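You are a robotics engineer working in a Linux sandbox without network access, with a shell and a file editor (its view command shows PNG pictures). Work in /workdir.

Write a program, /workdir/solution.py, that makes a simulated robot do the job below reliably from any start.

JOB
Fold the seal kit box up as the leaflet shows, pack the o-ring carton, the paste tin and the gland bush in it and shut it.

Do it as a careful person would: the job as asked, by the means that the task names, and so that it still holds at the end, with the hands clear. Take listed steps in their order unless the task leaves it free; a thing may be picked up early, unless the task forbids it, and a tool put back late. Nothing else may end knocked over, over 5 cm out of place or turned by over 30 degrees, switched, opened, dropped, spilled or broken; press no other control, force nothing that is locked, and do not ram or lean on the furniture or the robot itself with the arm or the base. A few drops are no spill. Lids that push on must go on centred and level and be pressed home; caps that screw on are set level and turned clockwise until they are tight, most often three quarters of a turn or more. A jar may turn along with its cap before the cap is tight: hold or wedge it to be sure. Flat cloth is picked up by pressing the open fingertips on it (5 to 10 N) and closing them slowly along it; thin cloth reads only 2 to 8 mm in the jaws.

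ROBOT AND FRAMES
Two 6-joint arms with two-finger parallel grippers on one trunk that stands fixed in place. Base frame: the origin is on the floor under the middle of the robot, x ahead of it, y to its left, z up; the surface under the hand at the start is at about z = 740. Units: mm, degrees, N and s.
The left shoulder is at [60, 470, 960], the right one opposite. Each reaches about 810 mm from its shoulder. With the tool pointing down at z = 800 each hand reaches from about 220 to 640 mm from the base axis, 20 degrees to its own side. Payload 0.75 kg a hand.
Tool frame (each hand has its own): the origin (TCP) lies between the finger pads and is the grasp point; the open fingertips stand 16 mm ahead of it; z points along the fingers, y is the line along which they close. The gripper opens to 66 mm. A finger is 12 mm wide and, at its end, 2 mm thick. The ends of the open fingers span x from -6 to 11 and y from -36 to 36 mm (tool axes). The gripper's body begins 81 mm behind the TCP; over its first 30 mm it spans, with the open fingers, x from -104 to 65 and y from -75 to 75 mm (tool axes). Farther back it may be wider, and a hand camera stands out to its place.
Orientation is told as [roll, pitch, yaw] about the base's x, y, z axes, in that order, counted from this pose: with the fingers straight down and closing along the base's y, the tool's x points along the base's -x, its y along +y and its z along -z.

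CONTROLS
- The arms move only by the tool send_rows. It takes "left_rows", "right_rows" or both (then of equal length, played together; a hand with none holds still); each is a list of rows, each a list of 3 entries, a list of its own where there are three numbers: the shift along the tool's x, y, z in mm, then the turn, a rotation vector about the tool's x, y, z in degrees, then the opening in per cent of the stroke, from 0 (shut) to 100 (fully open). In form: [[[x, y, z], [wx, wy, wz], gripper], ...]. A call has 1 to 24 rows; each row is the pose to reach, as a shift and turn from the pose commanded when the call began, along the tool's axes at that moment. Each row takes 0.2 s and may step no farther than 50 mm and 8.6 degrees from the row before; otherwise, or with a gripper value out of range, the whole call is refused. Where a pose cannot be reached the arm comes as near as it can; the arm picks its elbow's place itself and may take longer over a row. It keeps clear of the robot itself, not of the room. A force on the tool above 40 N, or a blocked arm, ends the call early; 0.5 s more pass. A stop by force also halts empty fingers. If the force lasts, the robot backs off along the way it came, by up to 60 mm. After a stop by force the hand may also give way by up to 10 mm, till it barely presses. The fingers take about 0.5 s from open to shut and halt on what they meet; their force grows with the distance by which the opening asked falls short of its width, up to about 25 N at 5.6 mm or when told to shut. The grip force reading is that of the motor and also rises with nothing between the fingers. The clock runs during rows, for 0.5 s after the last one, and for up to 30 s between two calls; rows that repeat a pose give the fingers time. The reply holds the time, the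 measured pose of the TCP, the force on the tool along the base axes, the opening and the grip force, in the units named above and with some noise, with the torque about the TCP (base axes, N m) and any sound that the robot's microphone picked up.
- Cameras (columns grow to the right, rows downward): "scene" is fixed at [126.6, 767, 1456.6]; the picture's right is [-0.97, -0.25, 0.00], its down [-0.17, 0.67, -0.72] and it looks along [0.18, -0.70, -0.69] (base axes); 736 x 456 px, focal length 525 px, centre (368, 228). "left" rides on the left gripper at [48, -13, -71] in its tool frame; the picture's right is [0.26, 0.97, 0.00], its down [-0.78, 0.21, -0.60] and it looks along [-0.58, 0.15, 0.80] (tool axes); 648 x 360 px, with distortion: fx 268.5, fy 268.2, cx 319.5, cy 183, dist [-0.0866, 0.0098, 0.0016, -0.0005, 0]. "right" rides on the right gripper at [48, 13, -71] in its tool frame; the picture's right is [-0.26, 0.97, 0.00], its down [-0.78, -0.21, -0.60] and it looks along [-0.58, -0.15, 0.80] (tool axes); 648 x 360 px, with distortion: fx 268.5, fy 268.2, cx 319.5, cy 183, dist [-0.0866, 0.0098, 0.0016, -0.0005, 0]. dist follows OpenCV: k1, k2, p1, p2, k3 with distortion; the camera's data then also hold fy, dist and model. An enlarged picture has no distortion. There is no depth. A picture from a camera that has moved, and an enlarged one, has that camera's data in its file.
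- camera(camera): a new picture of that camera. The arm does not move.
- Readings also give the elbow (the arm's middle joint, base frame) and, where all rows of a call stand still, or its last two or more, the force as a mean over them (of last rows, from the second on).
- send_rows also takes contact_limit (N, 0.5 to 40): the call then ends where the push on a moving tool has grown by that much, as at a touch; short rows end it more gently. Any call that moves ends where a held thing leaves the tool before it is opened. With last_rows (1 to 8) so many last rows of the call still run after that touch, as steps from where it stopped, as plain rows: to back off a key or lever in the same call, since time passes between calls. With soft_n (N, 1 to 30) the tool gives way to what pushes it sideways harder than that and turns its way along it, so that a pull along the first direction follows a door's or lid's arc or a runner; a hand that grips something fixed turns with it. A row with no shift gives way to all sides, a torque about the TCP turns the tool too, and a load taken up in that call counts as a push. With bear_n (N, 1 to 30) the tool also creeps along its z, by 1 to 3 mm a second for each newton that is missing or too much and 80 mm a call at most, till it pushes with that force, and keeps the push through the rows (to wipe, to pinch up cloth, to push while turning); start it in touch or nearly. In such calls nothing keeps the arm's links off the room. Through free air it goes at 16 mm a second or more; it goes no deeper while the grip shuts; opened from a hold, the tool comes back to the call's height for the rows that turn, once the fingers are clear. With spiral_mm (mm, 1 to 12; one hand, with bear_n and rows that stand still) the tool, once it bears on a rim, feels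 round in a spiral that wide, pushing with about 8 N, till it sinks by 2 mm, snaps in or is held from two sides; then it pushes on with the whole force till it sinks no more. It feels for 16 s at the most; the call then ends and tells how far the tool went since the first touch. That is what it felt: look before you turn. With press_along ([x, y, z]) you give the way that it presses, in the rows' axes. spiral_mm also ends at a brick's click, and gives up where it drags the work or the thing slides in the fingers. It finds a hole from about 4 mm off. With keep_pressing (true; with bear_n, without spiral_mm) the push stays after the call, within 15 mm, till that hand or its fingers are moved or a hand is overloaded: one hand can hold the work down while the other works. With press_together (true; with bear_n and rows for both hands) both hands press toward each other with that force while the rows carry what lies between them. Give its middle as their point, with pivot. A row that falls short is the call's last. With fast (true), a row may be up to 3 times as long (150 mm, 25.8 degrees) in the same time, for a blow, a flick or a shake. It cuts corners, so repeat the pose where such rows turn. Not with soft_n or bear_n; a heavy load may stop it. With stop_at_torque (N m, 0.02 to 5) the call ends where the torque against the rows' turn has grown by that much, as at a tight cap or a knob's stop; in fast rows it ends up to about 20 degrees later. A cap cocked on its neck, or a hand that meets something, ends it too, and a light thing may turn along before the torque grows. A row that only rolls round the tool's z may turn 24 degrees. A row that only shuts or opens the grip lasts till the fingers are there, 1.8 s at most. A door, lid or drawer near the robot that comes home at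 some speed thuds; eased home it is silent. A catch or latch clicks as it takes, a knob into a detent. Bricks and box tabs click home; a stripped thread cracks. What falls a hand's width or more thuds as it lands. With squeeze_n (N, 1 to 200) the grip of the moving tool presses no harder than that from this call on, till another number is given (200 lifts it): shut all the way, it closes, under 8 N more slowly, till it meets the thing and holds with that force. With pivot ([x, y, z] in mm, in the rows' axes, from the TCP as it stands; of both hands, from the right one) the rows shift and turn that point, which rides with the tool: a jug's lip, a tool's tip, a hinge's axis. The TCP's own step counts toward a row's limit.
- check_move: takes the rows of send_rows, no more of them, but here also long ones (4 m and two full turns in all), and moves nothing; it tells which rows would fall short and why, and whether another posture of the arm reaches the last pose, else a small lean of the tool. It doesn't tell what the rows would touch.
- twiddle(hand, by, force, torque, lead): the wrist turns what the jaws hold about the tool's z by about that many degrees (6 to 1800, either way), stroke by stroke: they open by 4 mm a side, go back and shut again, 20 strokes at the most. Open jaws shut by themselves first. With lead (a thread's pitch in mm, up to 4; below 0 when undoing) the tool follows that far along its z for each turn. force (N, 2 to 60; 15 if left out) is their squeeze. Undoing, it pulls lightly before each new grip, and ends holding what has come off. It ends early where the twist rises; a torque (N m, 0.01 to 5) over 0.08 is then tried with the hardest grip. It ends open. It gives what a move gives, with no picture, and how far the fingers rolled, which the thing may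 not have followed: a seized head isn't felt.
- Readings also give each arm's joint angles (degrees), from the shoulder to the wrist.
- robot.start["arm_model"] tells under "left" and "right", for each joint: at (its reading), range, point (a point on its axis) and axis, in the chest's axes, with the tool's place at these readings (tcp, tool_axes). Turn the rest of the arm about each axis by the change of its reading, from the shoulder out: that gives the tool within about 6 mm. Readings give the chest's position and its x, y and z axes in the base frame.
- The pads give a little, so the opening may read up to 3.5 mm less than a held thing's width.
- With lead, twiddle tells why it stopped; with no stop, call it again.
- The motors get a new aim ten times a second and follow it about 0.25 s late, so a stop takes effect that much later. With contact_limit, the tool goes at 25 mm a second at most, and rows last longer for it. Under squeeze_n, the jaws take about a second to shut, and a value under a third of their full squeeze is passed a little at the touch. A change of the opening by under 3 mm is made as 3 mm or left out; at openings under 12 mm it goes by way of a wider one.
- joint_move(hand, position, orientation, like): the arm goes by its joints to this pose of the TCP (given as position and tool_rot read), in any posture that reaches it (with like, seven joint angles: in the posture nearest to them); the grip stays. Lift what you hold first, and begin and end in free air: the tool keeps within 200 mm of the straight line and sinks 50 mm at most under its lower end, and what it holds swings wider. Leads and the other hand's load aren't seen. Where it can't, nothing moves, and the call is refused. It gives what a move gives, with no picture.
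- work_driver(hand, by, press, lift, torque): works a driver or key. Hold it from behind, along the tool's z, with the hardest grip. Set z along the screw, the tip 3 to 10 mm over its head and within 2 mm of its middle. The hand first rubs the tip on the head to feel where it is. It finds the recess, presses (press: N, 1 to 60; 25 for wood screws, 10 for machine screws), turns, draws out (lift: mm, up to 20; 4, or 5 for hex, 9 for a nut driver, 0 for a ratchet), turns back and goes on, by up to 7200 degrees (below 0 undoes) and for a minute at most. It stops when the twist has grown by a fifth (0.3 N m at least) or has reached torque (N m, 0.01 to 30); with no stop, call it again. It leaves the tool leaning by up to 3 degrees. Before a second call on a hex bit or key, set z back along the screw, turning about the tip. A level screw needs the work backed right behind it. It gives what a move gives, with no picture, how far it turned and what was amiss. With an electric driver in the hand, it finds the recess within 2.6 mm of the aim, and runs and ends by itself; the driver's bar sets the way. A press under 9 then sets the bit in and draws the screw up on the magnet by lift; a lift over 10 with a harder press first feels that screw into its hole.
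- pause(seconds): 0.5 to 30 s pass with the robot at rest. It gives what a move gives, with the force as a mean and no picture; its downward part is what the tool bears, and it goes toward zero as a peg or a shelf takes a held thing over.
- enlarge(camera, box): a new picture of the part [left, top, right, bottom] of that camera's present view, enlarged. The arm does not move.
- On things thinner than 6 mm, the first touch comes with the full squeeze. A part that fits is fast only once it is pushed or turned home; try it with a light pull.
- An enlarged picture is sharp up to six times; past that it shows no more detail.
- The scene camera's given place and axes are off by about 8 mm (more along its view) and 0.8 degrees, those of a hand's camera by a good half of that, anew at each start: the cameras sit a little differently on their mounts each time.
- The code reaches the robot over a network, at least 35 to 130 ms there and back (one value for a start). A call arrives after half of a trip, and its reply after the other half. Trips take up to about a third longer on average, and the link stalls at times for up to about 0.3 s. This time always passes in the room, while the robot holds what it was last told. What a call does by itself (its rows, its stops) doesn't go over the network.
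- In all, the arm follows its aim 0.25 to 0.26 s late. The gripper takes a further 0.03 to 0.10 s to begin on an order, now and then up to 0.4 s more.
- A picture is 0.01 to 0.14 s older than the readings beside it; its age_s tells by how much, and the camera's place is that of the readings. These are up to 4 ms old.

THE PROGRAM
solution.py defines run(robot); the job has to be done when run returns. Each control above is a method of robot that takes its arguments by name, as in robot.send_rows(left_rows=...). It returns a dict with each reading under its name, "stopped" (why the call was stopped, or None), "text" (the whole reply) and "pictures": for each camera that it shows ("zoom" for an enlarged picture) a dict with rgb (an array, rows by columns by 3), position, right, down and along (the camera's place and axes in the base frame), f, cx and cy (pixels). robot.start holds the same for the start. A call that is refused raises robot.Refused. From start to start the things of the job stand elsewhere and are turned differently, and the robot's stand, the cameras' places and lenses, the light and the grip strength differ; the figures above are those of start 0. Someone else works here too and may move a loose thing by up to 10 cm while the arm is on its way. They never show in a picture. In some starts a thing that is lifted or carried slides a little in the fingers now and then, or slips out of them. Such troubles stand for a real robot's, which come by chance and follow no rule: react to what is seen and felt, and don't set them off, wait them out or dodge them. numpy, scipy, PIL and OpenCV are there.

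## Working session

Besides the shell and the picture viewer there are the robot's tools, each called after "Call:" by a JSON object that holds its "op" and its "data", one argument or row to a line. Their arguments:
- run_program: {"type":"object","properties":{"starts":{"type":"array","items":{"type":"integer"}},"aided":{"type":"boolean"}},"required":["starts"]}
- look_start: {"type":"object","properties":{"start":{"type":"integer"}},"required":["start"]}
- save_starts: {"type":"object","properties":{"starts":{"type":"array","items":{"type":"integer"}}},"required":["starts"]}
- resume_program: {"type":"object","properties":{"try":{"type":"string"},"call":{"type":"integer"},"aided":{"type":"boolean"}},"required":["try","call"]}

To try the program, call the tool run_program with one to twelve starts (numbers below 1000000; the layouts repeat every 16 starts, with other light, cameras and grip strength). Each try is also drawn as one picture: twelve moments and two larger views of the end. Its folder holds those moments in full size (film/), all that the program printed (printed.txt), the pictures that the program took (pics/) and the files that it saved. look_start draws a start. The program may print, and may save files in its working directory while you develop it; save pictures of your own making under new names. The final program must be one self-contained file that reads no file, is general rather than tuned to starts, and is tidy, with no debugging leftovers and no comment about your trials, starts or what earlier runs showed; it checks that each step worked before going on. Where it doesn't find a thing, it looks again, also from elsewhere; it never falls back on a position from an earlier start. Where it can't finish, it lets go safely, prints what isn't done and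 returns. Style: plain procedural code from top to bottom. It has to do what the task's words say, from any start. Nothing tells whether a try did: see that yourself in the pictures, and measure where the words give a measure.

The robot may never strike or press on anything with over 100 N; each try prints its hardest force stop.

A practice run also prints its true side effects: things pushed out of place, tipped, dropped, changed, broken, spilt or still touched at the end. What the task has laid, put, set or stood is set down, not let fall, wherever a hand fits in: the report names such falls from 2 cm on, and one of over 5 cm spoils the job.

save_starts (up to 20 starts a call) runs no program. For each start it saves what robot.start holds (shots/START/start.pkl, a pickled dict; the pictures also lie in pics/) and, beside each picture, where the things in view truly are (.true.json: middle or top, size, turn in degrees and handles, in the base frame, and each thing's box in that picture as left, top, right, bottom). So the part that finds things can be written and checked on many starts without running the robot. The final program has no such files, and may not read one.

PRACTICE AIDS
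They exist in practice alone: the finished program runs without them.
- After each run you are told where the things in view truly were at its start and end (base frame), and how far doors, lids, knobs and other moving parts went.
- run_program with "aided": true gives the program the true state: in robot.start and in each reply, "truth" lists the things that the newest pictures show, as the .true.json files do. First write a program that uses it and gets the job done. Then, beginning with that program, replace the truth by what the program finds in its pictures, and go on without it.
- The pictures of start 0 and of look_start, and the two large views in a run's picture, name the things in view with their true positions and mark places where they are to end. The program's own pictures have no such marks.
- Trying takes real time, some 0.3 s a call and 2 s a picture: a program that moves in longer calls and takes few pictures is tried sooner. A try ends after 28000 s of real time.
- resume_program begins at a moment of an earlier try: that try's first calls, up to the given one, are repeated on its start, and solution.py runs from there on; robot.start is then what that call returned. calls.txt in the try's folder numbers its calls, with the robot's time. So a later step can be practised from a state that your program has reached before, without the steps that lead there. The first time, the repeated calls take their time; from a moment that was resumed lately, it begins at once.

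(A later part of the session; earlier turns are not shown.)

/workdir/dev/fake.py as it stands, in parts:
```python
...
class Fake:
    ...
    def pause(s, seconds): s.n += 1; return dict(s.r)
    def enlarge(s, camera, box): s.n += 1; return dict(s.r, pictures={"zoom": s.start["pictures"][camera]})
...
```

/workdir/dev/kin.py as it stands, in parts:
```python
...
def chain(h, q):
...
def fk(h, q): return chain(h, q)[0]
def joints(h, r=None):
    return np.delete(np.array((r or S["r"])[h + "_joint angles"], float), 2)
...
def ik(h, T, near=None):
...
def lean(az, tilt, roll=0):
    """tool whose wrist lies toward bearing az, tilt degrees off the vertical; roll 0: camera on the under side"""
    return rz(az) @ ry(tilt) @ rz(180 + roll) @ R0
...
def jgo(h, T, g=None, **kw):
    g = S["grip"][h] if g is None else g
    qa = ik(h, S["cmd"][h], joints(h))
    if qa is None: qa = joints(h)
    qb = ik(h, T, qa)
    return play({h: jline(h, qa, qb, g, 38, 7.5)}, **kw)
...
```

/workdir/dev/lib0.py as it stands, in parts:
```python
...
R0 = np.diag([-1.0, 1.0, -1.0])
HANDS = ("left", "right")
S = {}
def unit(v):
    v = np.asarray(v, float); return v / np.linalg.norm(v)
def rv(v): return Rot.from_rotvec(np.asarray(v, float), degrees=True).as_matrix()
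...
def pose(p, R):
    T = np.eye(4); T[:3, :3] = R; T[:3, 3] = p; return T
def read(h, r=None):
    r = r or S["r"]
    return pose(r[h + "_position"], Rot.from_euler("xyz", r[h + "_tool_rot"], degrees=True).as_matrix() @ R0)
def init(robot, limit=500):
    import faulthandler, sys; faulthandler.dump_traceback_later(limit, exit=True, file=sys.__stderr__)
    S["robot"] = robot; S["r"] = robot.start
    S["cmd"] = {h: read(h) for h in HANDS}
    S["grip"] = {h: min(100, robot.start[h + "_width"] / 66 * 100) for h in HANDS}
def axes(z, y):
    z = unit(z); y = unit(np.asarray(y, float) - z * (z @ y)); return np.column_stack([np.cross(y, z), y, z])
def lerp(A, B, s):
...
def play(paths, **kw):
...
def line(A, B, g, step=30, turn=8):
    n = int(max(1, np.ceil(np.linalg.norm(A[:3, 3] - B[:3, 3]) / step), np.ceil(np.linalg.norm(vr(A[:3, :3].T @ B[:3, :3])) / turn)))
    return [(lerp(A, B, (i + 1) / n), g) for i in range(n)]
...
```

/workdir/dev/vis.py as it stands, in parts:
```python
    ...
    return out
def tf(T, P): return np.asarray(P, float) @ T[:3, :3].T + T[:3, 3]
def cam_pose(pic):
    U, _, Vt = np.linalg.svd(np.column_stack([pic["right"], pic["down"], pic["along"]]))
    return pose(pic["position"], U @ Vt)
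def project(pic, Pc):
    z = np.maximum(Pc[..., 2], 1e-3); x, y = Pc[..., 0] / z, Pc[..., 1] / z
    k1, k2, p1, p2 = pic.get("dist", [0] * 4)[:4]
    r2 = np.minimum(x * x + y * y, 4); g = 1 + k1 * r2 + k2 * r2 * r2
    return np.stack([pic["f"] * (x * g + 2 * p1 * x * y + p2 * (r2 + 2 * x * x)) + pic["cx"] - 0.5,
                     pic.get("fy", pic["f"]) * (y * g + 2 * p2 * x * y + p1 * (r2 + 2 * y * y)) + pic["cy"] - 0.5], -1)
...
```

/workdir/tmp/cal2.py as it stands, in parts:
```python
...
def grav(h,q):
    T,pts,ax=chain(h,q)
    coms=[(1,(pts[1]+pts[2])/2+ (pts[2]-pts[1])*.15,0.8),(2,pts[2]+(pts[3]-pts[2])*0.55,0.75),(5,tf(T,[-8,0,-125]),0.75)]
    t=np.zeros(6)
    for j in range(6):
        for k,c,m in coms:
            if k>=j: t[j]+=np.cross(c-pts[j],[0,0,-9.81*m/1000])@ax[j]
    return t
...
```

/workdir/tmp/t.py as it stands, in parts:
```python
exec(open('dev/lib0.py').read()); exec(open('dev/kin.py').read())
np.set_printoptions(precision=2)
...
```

View /workdir/tmp/a.png

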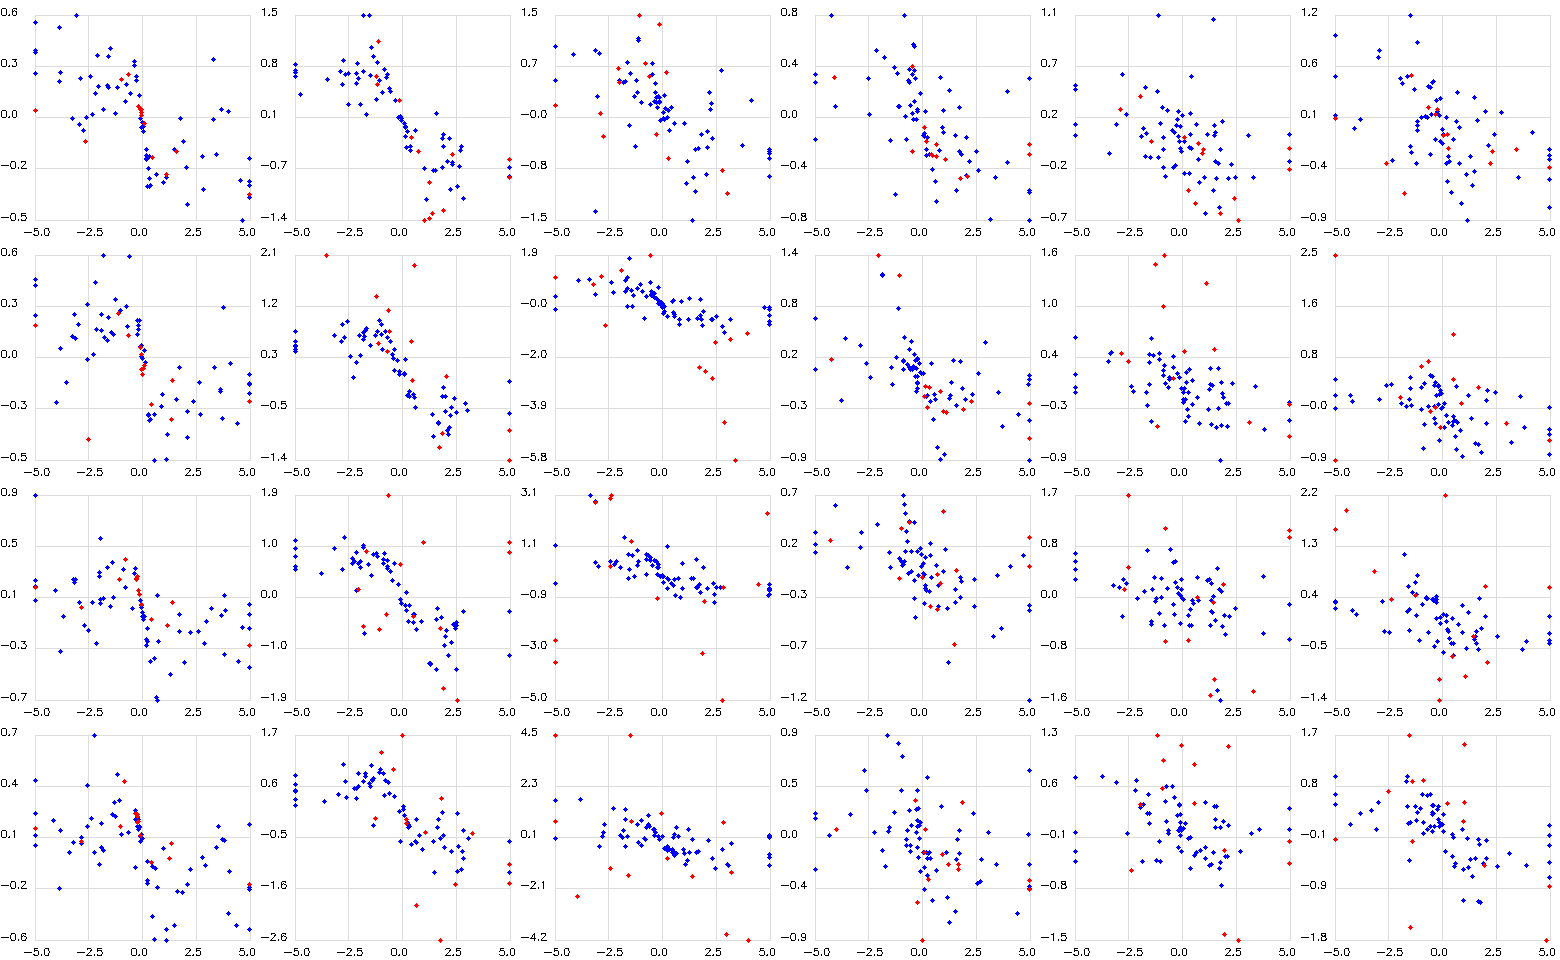

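```bash
cd /workdir; cat > tmp/sv2.py <<'EOF'
from scipy.optimize import least_squares
for f in ('lib0','kin','vis','plot'): exec(open(f'dev/{f}.py').read())
exec(open('tmp/cal2.py').read().split('for key,rec')[0].split("'rb'))")[1])
np.set_printoptions(precision=3)
rows=[]
for st in (12,8):
    h='right'
    L=pickle.load(open(f'runs/006_start{st}/log.pkl','rb'))[1:]
    d0=pickle.load(open(f'shots/{st}/start.pkl','rb')); M0=read(h,d0)
    qm=np.array([ik(h,read(h,r['move']),joints(h,r['move'])) for r in L]); G=np.array([grav(h,q) for q in qm])
    tau=[]
    for r,q in zip(L,qm):
        T,pts,ax=chain(h,q); F=np.array(r['move'][h+'_contact_force']); M=np.array(r['move'][h+'_torque'])
        tau.append(((np.cross((T[:3,3]-pts)/1000,F)+M)*ax).sum(1))
    tau=np.array(tau)
    def res(x):
        D=pose(M0[:3,3]+x[:3],rv(x[3:6])@R0)@np.linalg.inv(M0)
        qc=np.array([ik(h,D@r['cmd'],q) for r,q in zip(L,qm)])
        return np.r_[(qm-qc-x[6:12]*G-x[12:18]*tau).ravel(),x[6:12]*.01]
    s=least_squares(res,np.zeros(18),loss='soft_l1',f_scale=.2); x=s.x
    print(x[:6],'sag',x[6:12],'comp',x[12:],'res',s.fun[:-6].reshape(-1,6).std(0)); print('tau',np.percentile(abs(tau),[25,50,75],axis=0))
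    print(s.fun[:-6].reshape(-1,6)[:12].round(2))
    print(np.array([ik(h,read(h,r['move']),joints(h,r['move']))-joints(h,r['move']) for r in L[:6]]))
EOF
timeout 400 python3 tmp/sv2.py
```

```text
[  1.058   2.879 -11.453  -2.775   1.284   0.243] sag [ 0.    -0.171  0.041 -1.515  2.087 -3.132] comp [-0.015  0.037  0.208 -0.039 -0.031  4.782] res [0.227 0.704 0.707 0.325 0.451 0.221]
tau [[0.18  0.282 1.331 0.046 0.391 0.047]
 [0.582 0.974 2.348 0.08  1.896 0.059]
 [0.697 1.595 3.035 0.155 2.547 0.072]]
[[-0.03 -0.8  -0.35 -0.21  0.4  -0.24]
 [ 0.01 -0.96  0.38 -0.54 -0.16 -0.05]
 [ 0.05  0.7   0.29  0.69  0.11 -0.33]
 [-0.25 -0.73 -0.35 -0.06  0.04  0.06]
 [ 0.28  0.75  0.1  -0.16  0.08  0.13]
 [ 0.18  0.46 -0.34  0.1  -0.02  0.2 ]
 [-0.37 -1.12  0.45  0.63 -0.42 -0.35]
 [ 0.23  0.63 -0.4   0.15  0.23  0.31]
 [-0.44  0.07  0.37 -0.12 -0.18 -0.24]
 [-0.36 -0.91 -0.5   0.53  0.45 -0.5 ]
 [ 0.33 -0.8   0.01 -0.49  0.09  0.05]
 [ 0.13  0.25  0.91 -0.35 -0.54  0.16]]
[[ 0.011 -0.093  0.134 -0.085  0.002  0.138]
 [-0.004 -0.119  0.106 -0.133 -0.01   0.101]
 [-0.026 -0.139  0.089 -0.074  0.009  0.02 ]
 [ 0.002 -0.081  0.002  0.052  0.056  0.027]
 [ 0.043 -0.096  0.099  0.015 -0.022  0.091]
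 [ 0.014 -0.083  0.121 -0.016 -0.072  0.121]]
[ 1.444  1.563 -4.204 -1.76   1.011  0.302] sag [ 0.    -0.077  0.002 -0.25   1.856 -3.899] comp [ 0.083 -0.016  0.143 -0.203  0.041  4.641] res [0.221 0.721 0.625 0.247 0.383 0.25 ]
tau [[0.205 0.552 1.889 0.07  1.01  0.071]
 [0.411 1.192 2.766 0.113 2.026 0.101]
 [0.909 1.418 3.13  0.259 2.534 0.123]]
[[ 0.07 -0.62  0.04  0.31  0.57 -0.26]
 [ 0.22  1.07  0.3  -0.23 -0.05  0.03]
 [ 0.2  -0.17 -0.35 -0.37 -0.08  0.07]
 [-0.08  0.95 -0.73 -0.19  0.63  0.19]
 [ 0.58 -0.71  0.71  0.22 -0.23  0.42]
 [ 0.08  1.11 -0.23 -0.27  0.18  0.16]
 [-0.1  -0.4  -0.03 -0.05  0.24 -0.07]
 [ 0.26  0.02 -0.59 -0.21  0.1   0.01]
 [ 0.04 -0.24  0.12  0.03 -0.11 -0.1 ]
 [-0.26  1.17 -0.36  0.08  0.43 -0.16]
 [ 0.34 -0.48  0.19 -0.47  0.14  0.21]
 [-0.03 -0.65 -0.15 -0.35  0.21  0.07]]
[[-0.024 -0.075  0.019 -0.07   0.036  0.104]
 [-0.022 -0.143  0.182  0.039 -0.049 -0.025]
 [ 0.018 -0.118  0.187 -0.007 -0.066  0.009]
 [ 0.003 -0.161  0.141  0.098 -0.027  0.089]
 [-0.002 -0.265  0.383  0.012 -0.214  0.039]
 [-0.034 -0.104  0.147  0.056 -0.097 -0.027]]
```

```bash
cd /workdir; cat > tmp/sv3.py <<'EOF'
for f in ('lib0','kin','vis','plot'): exec(open(f'dev/{f}.py').read())
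exec(open('tmp/cal2.py').read().split('for key,rec')[0].split("'rb'))")[1])
np.set_printoptions(precision=2)
st,h=12,'left'
L=pickle.load(open(f'runs/007_start{st}/log.pkl','rb'))[:42]
d0=pickle.load(open(f'shots/{st}/start.pkl','rb')); M0=read(h,d0)
qs=joints(h,d0); C0=fk(h,ik(h,M0)-[0,.95,.52,0,0,0]); C0[:3,:3]=R0
D=C0@np.linalg.inv(M0); prev=None
for l in L:
    qc=ik(h,D@fk(h,l[h][0]),l[h][0]); qm=l[h][1]; T,pts,ax=chain(h,qm); F=np.array(l[h][3])
    tw=(np.cross((pts[3]-pts)/1000,F)*ax).sum(1)[:3]; tt=(np.cross((T[:3,3]-pts)/1000,F)*ax).sum(1)[:3]
    if prev is not None: print((qm-prev).round(1),'e',qm-qc,'tw',tw,'tt',tt)
    prev=qm
EOF
timeout 400 python3 tmp/sv3.py
```

```text
[ 1.3 -0.2  0.4 -2.2  0.7  0. ] e [-0.07  1.48  0.19  0.69 -0.33  0.17] tw [0.03 1.25 0.15] tt [ 0.88  0.26 -0.84]
[-2.3  1.7 -1.7  1.5 -2.2 -0.8] e [ 0.13  1.3  -0.4   0.08  0.63 -0.02] tw [-0.18 -1.55  0.25] tt [-1.96  0.65  2.45]
[-0.5 -2.2  3.4 -0.4  0.5  2.9] e [ 0.28  1.68  0.76  0.48 -0.64  0.04] tw [ 0.09  1.87 -0.2 ] tt [ 1.88 -0.29 -2.36]
[ 3.7  1.5 -1.4 -0.2 -0.6 -0.1] e [0.15 0.88 0.57 0.43 0.31 0.04] tw [-0.12 -1.21  0.41] tt [-1.75  0.74  2.35]
[-2.2 -1.8  0.3  2.3  2.1  0.1] e [0.32 2.1  0.42 0.1  0.17 0.36] tw [0.24 1.24 0.9 ] tt [0.01 1.56 1.22]
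[-0.  -0.  -0.1  0.1  0.1 -0. ] e [0.3  2.08 0.32 0.22 0.26 0.35] tw [0.34 1.22 0.89] tt [0.11 1.55 1.22]
[-12.  -16.9  28.6  36.7 -71.1  75.4] e [ 0.34  2.06 -0.28 -0.17  0.64 -0.48] tw [ 0.13  1.78 -0.66] tt [ 0.26  0.14 -2.29]
[ 0.1 -1.4  2.  -0.  -0.3  1.8] e [-0.07  1.84  0.03 -0.24  0.24  0.1 ] tw [-0.31  1.81 -0.64] tt [-0.39  0.22 -2.23]
[-1.8  1.3  0.3  1.6 -1.6  0.2] e [ 0.28  0.28  1.08 -0.05  0.24  0.09] tw [-0.01 -0.98  0.22] tt [-0.02 -0.3   0.89]
[-0.1 -2.2  0.2  0.6  3.  -1.4] e [ 0.1   1.73  0.47  0.14 -0.18  0.3 ] tw [-0.18  1.25 -0.31] tt [-0.24  0.3  -1.26]
[ 0.  -0.5 -0.  -0.1  0.1 -1.7] e [-0.28  1.59  1.47  0.76  0.13 -0.44] tw [-0.14  2.22  1.43] tt [-0.21  2.97  2.17]
[-0.   1.7  0.1  1.2 -3.5  0.3] e [-0.11  0.13  0.8   0.73  0.05 -1.14] tw [ 0.17 -0.88 -0.9 ] tt [ 0.25 -1.58 -1.61]
[ 0.  -0.   0.1 -0.  -0.2  0.2] e [-0.09  0.11  0.93  0.73 -0.12 -0.97] tw [-0.15 -1.31 -1.09] tt [-0.23 -2.06 -1.83]
[22.7 -4.3  4.3 12.9 -1.1  7.8] e [-0.39  1.43  0.68  0.85 -0.07 -1.19] tw [-0.16  1.37 -0.67] tt [-0.43  0.11 -1.93]
[ 1.7  0.8  0.4 -1.3  1.4 -0.8] e [-0.41  0.35  0.33  0.98 -0.01 -0.63] tw [ 0.23 -1.1  -0.88] tt [ 0.33 -1.66 -1.44]
[ 0.2 -2.9  0.9 -0.9 -1.7  0.7] e [-0.18  1.6   0.38  0.4   0.26 -0.36] tw [ 0.11  2.07 -0.49] tt [-0.02  0.76 -1.79]
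[-0.4  0.  -1.5 -0.2 -0.4 -0.2] e [ 0.16  1.03  0.99  0.96  0.42 -1.06] tw [ 0.21 -0.02  0.8 ] tt [0.38 0.88 1.71]
[-2.5  1.7 -0.   2.4  1.1  1.1] e [ 0.6   0.42  1.02 -0.29 -0.42 -0.02] tw [ 0.04 -0.56  0.62] tt [0.17 0.35 1.53]
[ 3.6  0.5  0.4 -1.9  0.2 -0.3] e [ 0.36  0.91 -0.64 -0.09  0.39  0.74] tw [-0.18 -0.79 -0.74] tt [-0.28 -1.31 -1.26]
[-0.   0.1  0.1  0.1 -0.  -0.3] e [ 0.33  0.96 -0.52  0.02  0.36  0.46] tw [ 0.26 -0.61 -0.57] tt [ 0.38 -1.01 -0.97]
[ -0.   -8.    3.3 -38.9   3.1 -98. ] e [-0.22  1.67  0.1   0.27  0.01  0.65] tw [-0.18  1.47 -0.41] tt [ 0.08  0.5  -1.38]
[ 0.8 -1.9  0.  -0.2  0.6 -1.1] e [-0.35  1.68  0.73  0.52 -0.22 -0.21] tw [-0.16  0.99  0.48] tt [-0.16  1.13  0.62]
[ 0.   2.4  1.  -0.4 -0.9 -0.4] e [ 0.13  0.51  0.02  0.46 -0.   -0.14] tw [ 0.24 -1.16 -1.08] tt [ 0.4  -1.87 -1.8 ]
[-2.8 -2.2 -0.9  0.1 -1.1  0.5] e [-0.08  1.54  1.31  0.65 -0.36 -0.64] tw [-0.04  0.83  0.72] tt [-0.06  1.29  1.19]
[4.3 1.9 1.2 1.8 1.7 2. ] e [-0.33  0.61  0.05  0.51 -0.11 -0.46] tw [ 0.14 -0.91 -0.93] tt [ 0.24 -1.54 -1.56]
[-1.2 -0.3 -2.8 -0.9 -1.8 -3.7] e [ 0.01  1.69  0.81  0.85  0.01 -0.2 ] tw [0.49 1.02 0.91] tt [0.76 1.63 1.52]
[-0.1 -0.1 -0.   0.2 -0.1 -0.2] e [-0.06  1.58  0.79  1.04 -0.13 -0.43] tw [0.23 1.51 1.04] tt [0.42 2.08 1.61]
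[-12.8  23.4 -37.4   3.6  57.1  66.5] e [ 0.43  0.59  0.78 -0.   -0.14 -0.4 ] tw [ 0.34 -1.3   0.47] tt [-0.56  1.49  3.26]
[ 1.8  0.  -1.7  1.9 -1.2  1.1] e [-0.07  1.13  0.16  0.19  0.52 -0.52] tw [ 0.14 -0.72  0.39] tt [-0.44  1.27  2.38]
[-3.3  0.  -0.2 -0.1  0.4  1.7] e [ 0.55  1.21  0.2   0.05 -0.32 -0.01] tw [ 0.14  0.6  -0.36] tt [ 0.71 -1.17 -2.12]
[ 1.8  1.7  0.5 -2.4  1.  -0.1] e [ 0.07  1.4  -0.66  0.38  0.62  0.05] tw [-0.16 -1.1   0.24] tt [-0.95  0.97  2.31]
[-1.7  0.7  1.6 -0.   0.8 -2.3] e [ 0.42  0.63 -0.27  0.09  0.21  0.61] tw [ 0.01 -0.9  -0.64] tt [ 0.09 -1.28 -1.02]
[ 0.1 -0.3 -4.5  0.9  2.5 -1.2] e [-0.3   2.8  -1.13  0.24  1.11 -0.11] tw [-0.24  0.83  0.71] tt [-0.47  1.58  1.45]
[ 0.  -0.  -0.1 -0.   0.   0. ] e [-0.27  2.78 -1.25  0.21  1.15 -0.1 ] tw [0.16 1.08 0.77] tt [0.08 1.65 1.35]
[   6.5  -16.6   22.6   -9.9    7.3 -121.1] e [-0.35  1.61 -0.07  0.65 -0.11  0.07] tw [-0.59  1.29 -0.57] tt [ 0.23 -0.3  -2.17]
[ 2.5 -1.7  2.3  0.2  1.   0.4] e [-0.38  1.1   0.52  0.41 -0.62 -0.18] tw [ 0.13  1.44 -0.49] tt [ 0.99 -0.1  -2.02]
[-2.6  1.7 -3.3 -0.7 -1.8 -0.2] e [ 0.23  0.32  1.31  0.39 -0.29  0.37] tw [-0.09 -0.74  0.79] tt [-0.89  0.73  2.26]
[-1.1 -1.4  1.5 -0.3  1.9  0.3] e [ 0.38  1.57  0.16  0.36 -0.5   0.06] tw [ 0.02  1.16 -0.67] tt [ 0.89 -0.4  -2.22]
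[ 3.3  1.2  0.5 -0.3  0.  -1.4] e [-0.18  0.24  0.53  0.66 -0.46  0.4 ] tw [-0.03 -0.57 -0.53] tt [ 0.03 -0.72 -0.68]
[-3.5  1.5 -0.2  1.8 -0.8  1. ] e [ 0.28  0.59  0.59  0.    0.   -0.35] tw [-0.15 -1.32  0.22] tt [-0.85 -0.11  1.43]
[-0.  -0.1  0.1  0.1 -0.1  0. ] e [ 0.26  0.54  0.67  0.06 -0.11 -0.34] tw [ 0.06 -0.81  0.23] tt [-0.41  0.03  1.08]
```

```bash
cd /workdir; python3 - <<'EOF'
s=open('dev/lib0.py').read()
s=s.replace('''    S["cmd"] = {h: read(h) for h in HANDS}
''','''    S["cmd"] = {h: read(h) for h in HANDS}
    if robot.start["t"] == 0:
        for h in HANDS: S["cmd"][h] = pose(fk(h, ik(h, read(h)) - sag(h, joints(h)))[:3, 3], R0)
''')
open('dev/lib0.py','w').write(s)
open('dev/kin.py','a').write('''def tf(T, P): return np.asarray(P, float) @ T[:3, :3].T + T[:3, 3]
def sag(h, q):
    T, pts, ax = chain(h, q)
    t = np.zeros(6)
    for k, c, m in ((1, pts[1] + 0.65 * (pts[2] - pts[1]), 0.8), (2, pts[2] + 0.55 * (pts[3] - pts[2]), 0.75), (5, tf(T, [-8, 0, -125]), 0.75)):
        t[:k + 1] += (np.cross(c - pts, [0, 0, -0.00981 * m]) * ax).sum(1)[:k + 1]
    return t * [0, 0.135, 0.16, 0.7, 0.45, 0]
''')
EOF
cat > dev/e3.py <<'EOF'
def run(robot):
    init(robot)
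    h = "left"
    jgo("right", fk("right", np.array([0, -10, 80, 0, 90, 0.])))
    T0 = pose([350, 100, 830], lean(120, 30, 90)); jgo(h, T0, 0)
    def rep(tag):
        qc = ik(h, S["cmd"][h], joints(h)); qm = ik(h, read(h), joints(h))
        print(tag, (read(h)[:3, 3] - T0[:3, 3]), (qm - qc - sag(h, qm)).round(2).tolist(), S["r"][h + "_contact_force"])
    for ax in (2, 0):
        for d in (0, 3, 6, 9, 12, 15, 18, 15, 12, 9, 6, 3, 0):
            T = T0.copy(); T[ax, 3] += d; play({h: [(T, 0)]}); rep(f"{ax} {d}")
    for k in (1, 4):
        for i in range(8):
            T = T0 @ pose([20 * (-1) ** i, 10, 15 * (-1) ** (i // 2)], rv([3 * (-1) ** i, 0, 0]))
            play({h: line(S["cmd"][h], T, 0, 48) + [(T, 0)] * (k - 1)}); rep(f"rep{k} {T[:3,3]-T0[:3,3]}")
EOF
cat dev/lib0.py dev/kin.py dev/e3.py > solution.py; cd tmp;  timeout 60 python3 ../dev/fake.py ../solution.py 12 | cut -c1-80 | tail -1
```

```text
calls 44
```

Call:
{"op": "run_program", "data": {
  "starts": [12],
  "aided": true
}}

```text
start 12: the program ran to its end; ended at 46 s after 44 calls; force stops 0; side effects: none; picture: runs/008_start12/film.png
truly, at the start (base frame, mm): seal kit box middle [312.0, 55.0, 741.0], turned -3.0 degrees; o-ring carton middle [492.0, -113.0, 750.0], turned -86.0 degrees; seal kit box inside top [312.0, 57.0, 743.0], turned -3.0 degrees; paste tin middle [343.0, -240.0, 749.0], turned -52.0 degrees; gland bush middle [261.0, -166.0, 750.0], turned -93.0 degrees; jack ram middle [432.0, -407.0, 820.0], turned -90.0 degrees; seal kit box inner wall middle [302.0, -109.0, 741.0], turned to -0.0 degrees (shut 90.0, open 0.0); seal kit box wall top middle [304.0, -81.0, 741.0], turned to -0.0 degrees (shut 90.0, open 0.0); wiper ring middle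 [344.0, -409.0, 769.0], turned -90.0 degrees; seal kit box right front ear middle [417.0, -58.0, 741.0], turned to -0.0 degrees (shut 90.0, open 0.0); seal kit box front wall middle [306.0, -52.0, 741.0], turned to -0.0 degrees (shut 90.0, open 0.0); seal kit box left side middle [200.0, 62.0, 741.0], turned to -0.0 degrees (shut 90.0, open 0.0); seal kit box back wall middle [318.0, 162.0, 741.0], turned to -0.0 degrees (shut 90.0, open 0.0); oil tank middle [512.0, -417.0, 808.0], turned -90.0 degrees; seal kit box left front ear middle [194.0, -46.0, 741.0], turned to -0.0 degrees (shut 90.0, open 0.0); seal kit box left back ear middle [206.0, 168.0, 741.0], turned to 0.0 degrees (shut 90.0, open 0.0)
truly, at the end (base frame, mm): seal kit box middle [312.0, 55.0, 741.0], turned -3.0 degrees; o-ring carton middle [492.0, -113.0, 750.0], turned -86.0 degrees; seal kit box inside top [312.0, 57.0, 743.0], turned -3.0 degrees; paste tin middle [343.0, -240.0, 749.0], turned -52.0 degrees; gland bush middle [261.0, -166.0, 750.0], turned -93.0 degrees; seal kit box back wall middle [318.0, 162.0, 741.0], turned to -0.0 degrees (shut 90.0, open 0.0); seal kit box right back ear middle [430.0, 156.0, 741.0], turned to 0.0 degrees (shut 90.0, open 0.0); seal kit box right side middle [424.0, 49.0, 741.0], turned to 0.0 degrees (shut 90.0, open 0.0); seal kit box lid middle [323.0, 264.0, 741.0], turned to 0.0 degrees (shut 90.0, open 0.0); seal kit box right lid wing middle [425.0, 262.0, 741.0], turned to 0.0 degrees (shut 90.0, open 0.0); seal kit box left back ear middle [206.0, 168.0, 741.0], turned to 0.0 degrees (shut 90.0, open 0.0); seal kit box left side middle [200.0, 62.0, 741.0], turned to -0.0 degrees (shut 90.0, open 0.0); seal kit box front wall middle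 [306.0, -52.0, 741.0], turned to -0.0 degrees (shut 90.0, open 0.0); seal kit box right front ear middle [417.0, -58.0, 741.0], turned to -0.0 degrees (shut 90.0, open 0.0); seal kit box left lid wing middle [222.0, 273.0, 741.0], turned to 0.0 degrees (shut 90.0, open 0.0); seal kit box wall top middle [304.0, -81.0, 741.0], turned to -0.0 degrees (shut 90.0, open 0.0)
truly, parts that move: seal kit box inner wall turns from 90 (shut) to 0 (open) degrees: -0 at the start, -0 to -0 on the way, -0 at the end; seal kit box wall top turns from 90 (shut) to 0 (open) degrees: -0 at the start, -0 to -0 on the way, -0 at the end; seal kit box right front ear turns from 90 (shut) to 0 (open) degrees: -0 at the start, -0 to -0 on the way, -0 at the end; seal kit box front wall turns from 90 (shut) to 0 (open) degrees: -0 at the start, -0 to -0 on the way, -0 at the end; seal kit box left side turns from 90 (shut) to 0 (open) degrees: -0 at the start, -0 to -0 on the way, -0 at the end; seal kit box back wall turns from 90 (shut) to 0 (open) degrees: -0 at the start, -0 to -0 on the way, -0 at the end; seal kit box left front ear turns from 90 (shut) to 0 (open) degrees: -0 at the start, -0 to -0 on the way, -0 at the end; seal kit box left back ear turns from 90 (shut) to 0 (open) degrees: 0 at the start, 0 to 0 on the way, 0 at the end
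[-2.0, 1.1, 2.0]
0 6 [-0.6  3.8 -9. ] [0.23, -0.27, 0.55, 0.93, -0.28, -0.9] [-4.3, 3.2, 2.4]
0 9 [ 1.9  4.  -9. ] [0.26, -0.34, 0.66, 0.9, -0.33, -0.86] [-5.4, 3.4, 2.4]
0 12 [ 5.4  3.8 -9.2] [0.22, -0.26, 0.56, 0.9, -0.3, -0.89] [-5.5, 3.8, 1.2]
0 15 [ 8.7  3.4 -8. ] [0.18, -0.37, 0.39, 0.86, -0.0, -0.82] [-4.6, 3.6, 1.5]
0 18 [11.4  3.6 -7.9] [0.19, -0.44, 0.48, 0.83, -0.02, -0.79] [-4.9, 4.5, 2.1]
0 15 [11.8  3.4 -7.8] [-0.13, -0.15, -0.02, 0.99, 0.13, -1.24] [0.8, -0.4, 0.3]
0 12 [11.9  3.5 -8.2] [-0.45, 0.15, -0.4, 1.28, 0.15, -1.61] [3.8, -1.2, -0.4]
0 9 [  8.1   3.3 -10.3] [-0.34, 0.45, -0.49, 1.02, 0.21, -1.37] [4.3, -2.9, -1.6]
0 6 [  5.1   2.8 -11.4] [-0.29, 0.66, -0.55, 1.18, 0.06, -1.5] [4.3, -3.4, -2.3]
0 3 [  2.4   3.8 -13.6] [-0.38, 0.95, -0.58, 0.98, 0.08, -1.32] [4.5, -3.4, -3.6]
0 0 [ -1.1   4.1 -14. ] [-0.35, 0.96, -0.51, 0.9, 0.09, -1.22] [5.6, -4.2, -4.3]
rep1 [-17.9  -9.  -18. ] [-18.3  -8.9 -22.2] [-0.12, -0.13, -0.65, 1.64, 0.22, -2.13] [0.6, -0.8, 1.8]
rep1 [ 16.7  11.  -18. ] [  9.9  14.7 -25.7] [0.25, -0.5, 0.83, 1.17, -0.73, -0.74] [-2.9, 5.0, 2.0]
rep1 [-25.4   4.    8. ] [-26.3   6.9  -5.3] [-0.27, 1.07, -0.58, 1.53, 0.03, -2.24] [4.3, -4.3, -3.9]
rep1 [ 9.2 24.   8. ] [ 3.3 28.2 -0.5] [0.18, -0.38, 0.81, 0.57, -0.77, -0.64] [-4.2, 5.5, 0.8]
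rep1 [-17.9  -9.  -18. ] [-19.2 -10.3 -21.7] [0.19, -0.13, -0.93, -1.92, 0.43, 1.63] [0.6, 0.0, 2.6]
rep1 [ 16.7  11.  -18. ] [ 11.1  12.6 -25.8] [0.38, -0.16, 0.11, 0.11, -0.26, -0.15] [-5.3, 3.4, 1.8]
rep1 [-25.4   4.    8. ] [-25.7   5.   -5.5] [-0.14, 1.35, -1.08, 0.26, 0.25, -0.63] [3.6, -4.8, -2.8]
rep1 [ 9.2 24.   8. ] [ 5.1 25.6 -0.1] [0.14, 0.01, 0.01, 0.84, -0.27, -0.89] [-3.2, 4.9, 1.7]
rep4 [-17.9  -9.  -18. ] [-17.3  -8.6 -21. ] [-0.24, -0.26, -0.89, -0.77, 0.68, 0.63] [1.2, 1.2, 2.5]
rep4 [ 16.7  11.  -18. ] [ 12.2  13.8 -24.7] [0.15, -0.32, 0.05, 0.0, 0.08, -0.24] [-4.2, 5.5, 1.1]
rep4 [-25.4   4.    8. ] [-26.4   7.2  -5.4] [-0.19, 1.04, -0.49, 0.61, -0.15, -0.79] [4.5, -3.9, -3.6]
rep4 [ 9.2 24.   8. ] [ 4.2 28.1  0.3] [0.08, -0.33, 0.37, 0.15, -0.08, -0.69] [-4.7, 4.6, 1.0]
rep4 [-17.9  -9.  -18. ] [-17.6  -7.9 -21.3] [-0.23, -0.34, -0.35, 2.95, -0.17, -3.05] [0.9, 0.2, 2.0]
rep4 [ 16.7  11.  -18. ] [ 11.   14.7 -25.5] [0.09, -0.39, 0.46, 1.11, -0.21, -1.51] [-4.1, 4.8, 1.7]
rep4 [-25.4   4.    8. ] [-25.6   8.8  -5.6] [-0.55, 1.01, -0.47, 1.75, 0.25, -2.33] [5.2, -4.2, -3.3]
rep4 [ 9.2 24.   8. ] [ 5.  29.5  1.6] [-0.23, -0.55, 0.41, 0.67, 0.23, -1.26] [-4.8, 4.8, 1.2]
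```

```bash
cd /workdir; head -12 runs/008_start12/printed.txt
```

```text
2 0 [ -2.8   1.2 -12.1] [0.04, 0.85, -0.85, 0.36, 0.51, -0.67] [4.2, -4.8, -3.5]
2 3 [ -2.5   1.5 -10.5] [-0.01, 1.01, -0.7, 0.83, 0.12, -1.1] [3.6, -3.8, -4.0]
2 6 [-2.9  1.9 -7.8] [-0.02, 0.99, -0.63, 0.87, 0.17, -1.24] [3.2, -3.5, -4.9]
2 9 [-3.   2.1 -5.1] [-0.03, 1.0, -0.55, 0.96, 0.09, -1.34] [2.8, -3.7, -3.9]
2 12 [-3.3  2.5 -2.1] [-0.0, 0.92, -0.4, 0.84, 0.0, -1.12] [3.5, -3.4, -4.9]
2 15 [-3.6  2.9  0.4] [-0.01, 0.91, -0.25, 0.96, -0.14, -1.26] [2.9, -4.0, -3.7]
2 18 [-4.   3.6  1.9] [-0.02, 1.03, -0.15, 0.87, -0.17, -1.19] [2.5, -2.2, -4.7]
2 15 [-3.1  2.8  3. ] [-0.05, 0.57, -0.26, 0.81, 0.0, -0.79] [2.4, -3.8, -1.3]
2 12 [-2.3  1.7  3.7] [-0.02, 0.18, -0.4, 0.59, 0.1, -0.56] [1.1, -1.3, 1.1]
2 9 [-1.7  0.9  4.1] [-0.0, -0.24, -0.35, 0.69, -0.04, -0.67] [0.9, -1.6, 1.7]
2 6 [-1.6  0.8  2.8] [-0.01, -0.47, -0.37, 0.62, 0.11, -0.58] [0.4, -1.2, 2.7]
2 3 [-1.4  0.4 -1. ] [-0.01, -0.31, -0.37, 0.96, -0.12, -0.92] [0.2, -1.7, 3.4]
```

```bash
cd /workdir; cat > dev/e3.py <<'EOF'
def run(robot):
    init(robot)
    h = "left"; sc = robot.start["pictures"]["scene"]; log = []
    jgo("right", fk("right", np.array([0, -10, 80, 0, 90, 0.])))
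    p = np.array([430, 230, 900.]); mid = p + [0, 0, 60]; d = unit(mid - sc["position"])
    z = unit(np.array([0, 0, -1]) - d * (d @ [0, 0, -1]))
    for y, g in ((d, 100), (np.cross(z, d), 100), (np.cross(z, d), 0), (-np.cross(z, d), 100)):
        R = axes(z, y); T = pose(mid + z * 80, R)
        q = ik(h, T, joints(h)); print(q)
        jgo(h, T, g); S["r"] = robot.pause(seconds=1)
        c = project(sc, tf(np.linalg.inv(cam_pose(sc)), mid))
        r = robot.enlarge(camera="scene", box=[int(c[0] - 184), int(c[1] - 114), int(c[0] + 184), int(c[1] + 114)])
        log.append((read(h), r["pictures"]["zoom"]))
    pickle.dump(log, open("log.pkl", "wb"))
EOF
cat dev/lib0.py dev/kin.py dev/vis.py dev/e3.py > solution.py; cd tmp;  timeout 60 python3 ../dev/fake.py ../solution.py 11 | cut -c1-80 | tail -12
```

```text
[  36.8   35.6   76.1  -14.5  100.3 -114. ]
[ 36.8  35.6  76.1 -14.5 100.3 156. ]
[ 36.8  35.6  76.1 -14.5 100.3 156. ]
[ 36.8  35.6  76.1 -14.5 100.3 -24. ]
calls 15
```

Call:
{"op": "run_program", "data": {
  "starts": [11],
  "aided": true
}}

```text
start 11: the program ran to its end; ended at 30 s after 15 calls; force stops 0; side effects: none; picture: runs/009_start11/film.png
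truly, at the start (base frame, mm): seal kit box middle [429.0, 153.0, 741.0], turned 0.0 degrees; o-ring carton middle [336.0, -106.0, 750.0], turned -105.0 degrees; seal kit box inside top [429.0, 155.0, 743.0], turned 0.0 degrees; paste tin middle [562.0, -99.0, 749.0], turned 111.0 degrees; gland bush middle [432.0, -113.0, 750.0], turned 32.0 degrees; jack ram middle [432.0, -307.0, 820.0], turned -90.0 degrees; wiper ring middle [344.0, -309.0, 769.0], turned -90.0 degrees; oil tank middle [512.0, -317.0, 808.0], turned -90.0 degrees; seal kit box inner wall middle [428.0, -12.0, 741.0], turned to -0.0 degrees (shut 90.0, open 0.0); jack parts board middle [424.0, -359.0, 755.0], turned -90.0 degrees; seal kit box left side middle [317.0, 154.0, 741.0], turned to 0.0 degrees (shut 90.0, open 0.0); seal kit box left back ear middle [317.0, 260.0, 741.0], turned to 0.0 degrees (shut 90.0, open 0.0); top nut middle [424.0, -399.0, 771.0], turned -90.0 degrees; seal kit box back wall middle [429.0, 260.0, 741.0], turned to -0.0 degrees (shut 90.0, open 0.0); seal kit box wall top middle [428.0, 17.0, 741.0], turned to -0.0 degrees (shut 90.0, open 0.0); tank o-ring middle [332.0, -404.0, 769.0], turned -90.0 degrees
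truly, at the end (base frame, mm): seal kit box middle [429.0, 153.0, 741.0], turned 0.0 degrees; o-ring carton middle [336.0, -106.0, 750.0], turned -105.0 degrees; seal kit box inside top [429.0, 155.0, 743.0], turned 0.0 degrees; paste tin middle [562.0, -99.0, 749.0], turned 111.0 degrees; gland bush middle [432.0, -113.0, 750.0], turned 32.0 degrees; seal kit box back wall middle [429.0, 260.0, 741.0], turned to -0.0 degrees (shut 90.0, open 0.0); seal kit box left back ear middle [317.0, 260.0, 741.0], turned to 0.0 degrees (shut 90.0, open 0.0); seal kit box lid middle [430.0, 362.0, 741.0], turned to 0.0 degrees (shut 90.0, open 0.0); seal kit box left lid wing middle [328.0, 366.0, 741.0], turned to 0.0 degrees (shut 90.0, open 0.0); seal kit box right back ear middle [541.0, 259.0, 741.0], turned to 0.0 degrees (shut 90.0, open 0.0); seal kit box left side middle [317.0, 154.0, 741.0], turned to 0.0 degrees (shut 90.0, open 0.0); seal kit box right lid wing middle [532.0, 365.0, 741.0], turned to 0.0 degrees (shut 90.0, open 0.0); seal kit box right side middle [541.0, 153.0, 741.0], turned to 0.0 degrees (shut 90.0, open 0.0); seal kit box lid flap middle [430.0, 460.0, 741.0], turned to 0.0 degrees (shut 90.0, open 0.0); seal kit box front wall middle [428.0, 46.0, 741.0], turned to -0.0 degrees (shut 90.0, open 0.0); seal kit box left front ear middle [316.0, 46.0, 741.0], turned to -0.0 degrees (shut 90.0, open 0.0)
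truly, parts that move: seal kit box inner wall turns from 90 (shut) to 0 (open) degrees: -0 at the start, -0 to -0 on the way, -0 at the end; seal kit box left side turns from 90 (shut) to 0 (open) degrees: 0 at the start, 0 to 0 on the way, 0 at the end; seal kit box left back ear turns from 90 (shut) to 0 (open) degrees: 0 at the start, 0 to 0 on the way, 0 at the end; seal kit box back wall turns from 90 (shut) to 0 (open) degrees: -0 at the start, -0 to -0 on the way, -0 at the end; seal kit box wall top turns from 90 (shut) to 0 (open) degrees: -0 at the start, -0 to -0 on the way, -0 at the end; seal kit box left front ear turns from 90 (shut) to 0 (open) degrees: -0 at the start, -0 to -0 on the way, -0 at the end; seal kit box front wall turns from 90 (shut) to 0 (open) degrees: -0 at the start, -0 to -0 on the way, -0 at the end; seal kit box left lid wing turns from 90 (shut) to 0 (open) degrees: 0 at the start, 0 to 0 on the way, 0 at the end
[  36.8   35.6   76.1  -14.5  100.3 -114. ]
[ 36.8  35.6  76.1 -14.5 100.3 156. ]
[ 36.8  35.6  76.1 -14.5 100.3 156. ]
[ 36.8  35.6  76.1 -14.5 100.3 -24. ]
```

```bash
cd /workdir; cat > tmp/gr.py <<'EOF'
for f in ('lib0','kin','vis'): exec(open(f'dev/{f}.py').read())
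L=pickle.load(open('runs/009_start11/log.pkl','rb')); outs=[]
for i,(T,p) in enumerate(L):
    Z,A=np.meshgrid(np.arange(-260,50,.5),np.arange(-150,150,.5),indexing='ij')
    P=np.stack([A,0*A,Z],-1) if i==0 else np.stack([0*A,A,Z],-1)
    px=project(p,tf(np.linalg.inv(cam_pose(p))@T,P)).astype('f4')
    im=cv2.remap(p['rgb'],px[...,0],px[...,1],cv2.INTER_LINEAR)[...,::-1]; im=(255*(im/255)**.55).astype('u1').copy()
    for z in range(-250,50,50): cv2.line(im,(0,(z+260)*2),(600,(z+260)*2),(255,255,0),1); cv2.putText(im,str(z),(0,(z+260)*2),0,.45,(0,0,255))
    for a in range(-100,150,50): cv2.line(im,((a+150)*2,0),((a+150)*2,620),(255,255,0),1); cv2.putText(im,str(a),((a+150)*2,612),0,.45,(0,0,255))
    outs.append(im)
cv2.imwrite('tmp/a.png',np.vstack([np.hstack(outs[:2]),np.hstack(outs[2:])]))
EOF
python3 tmp/gr.py
```

```text
(no output)
```

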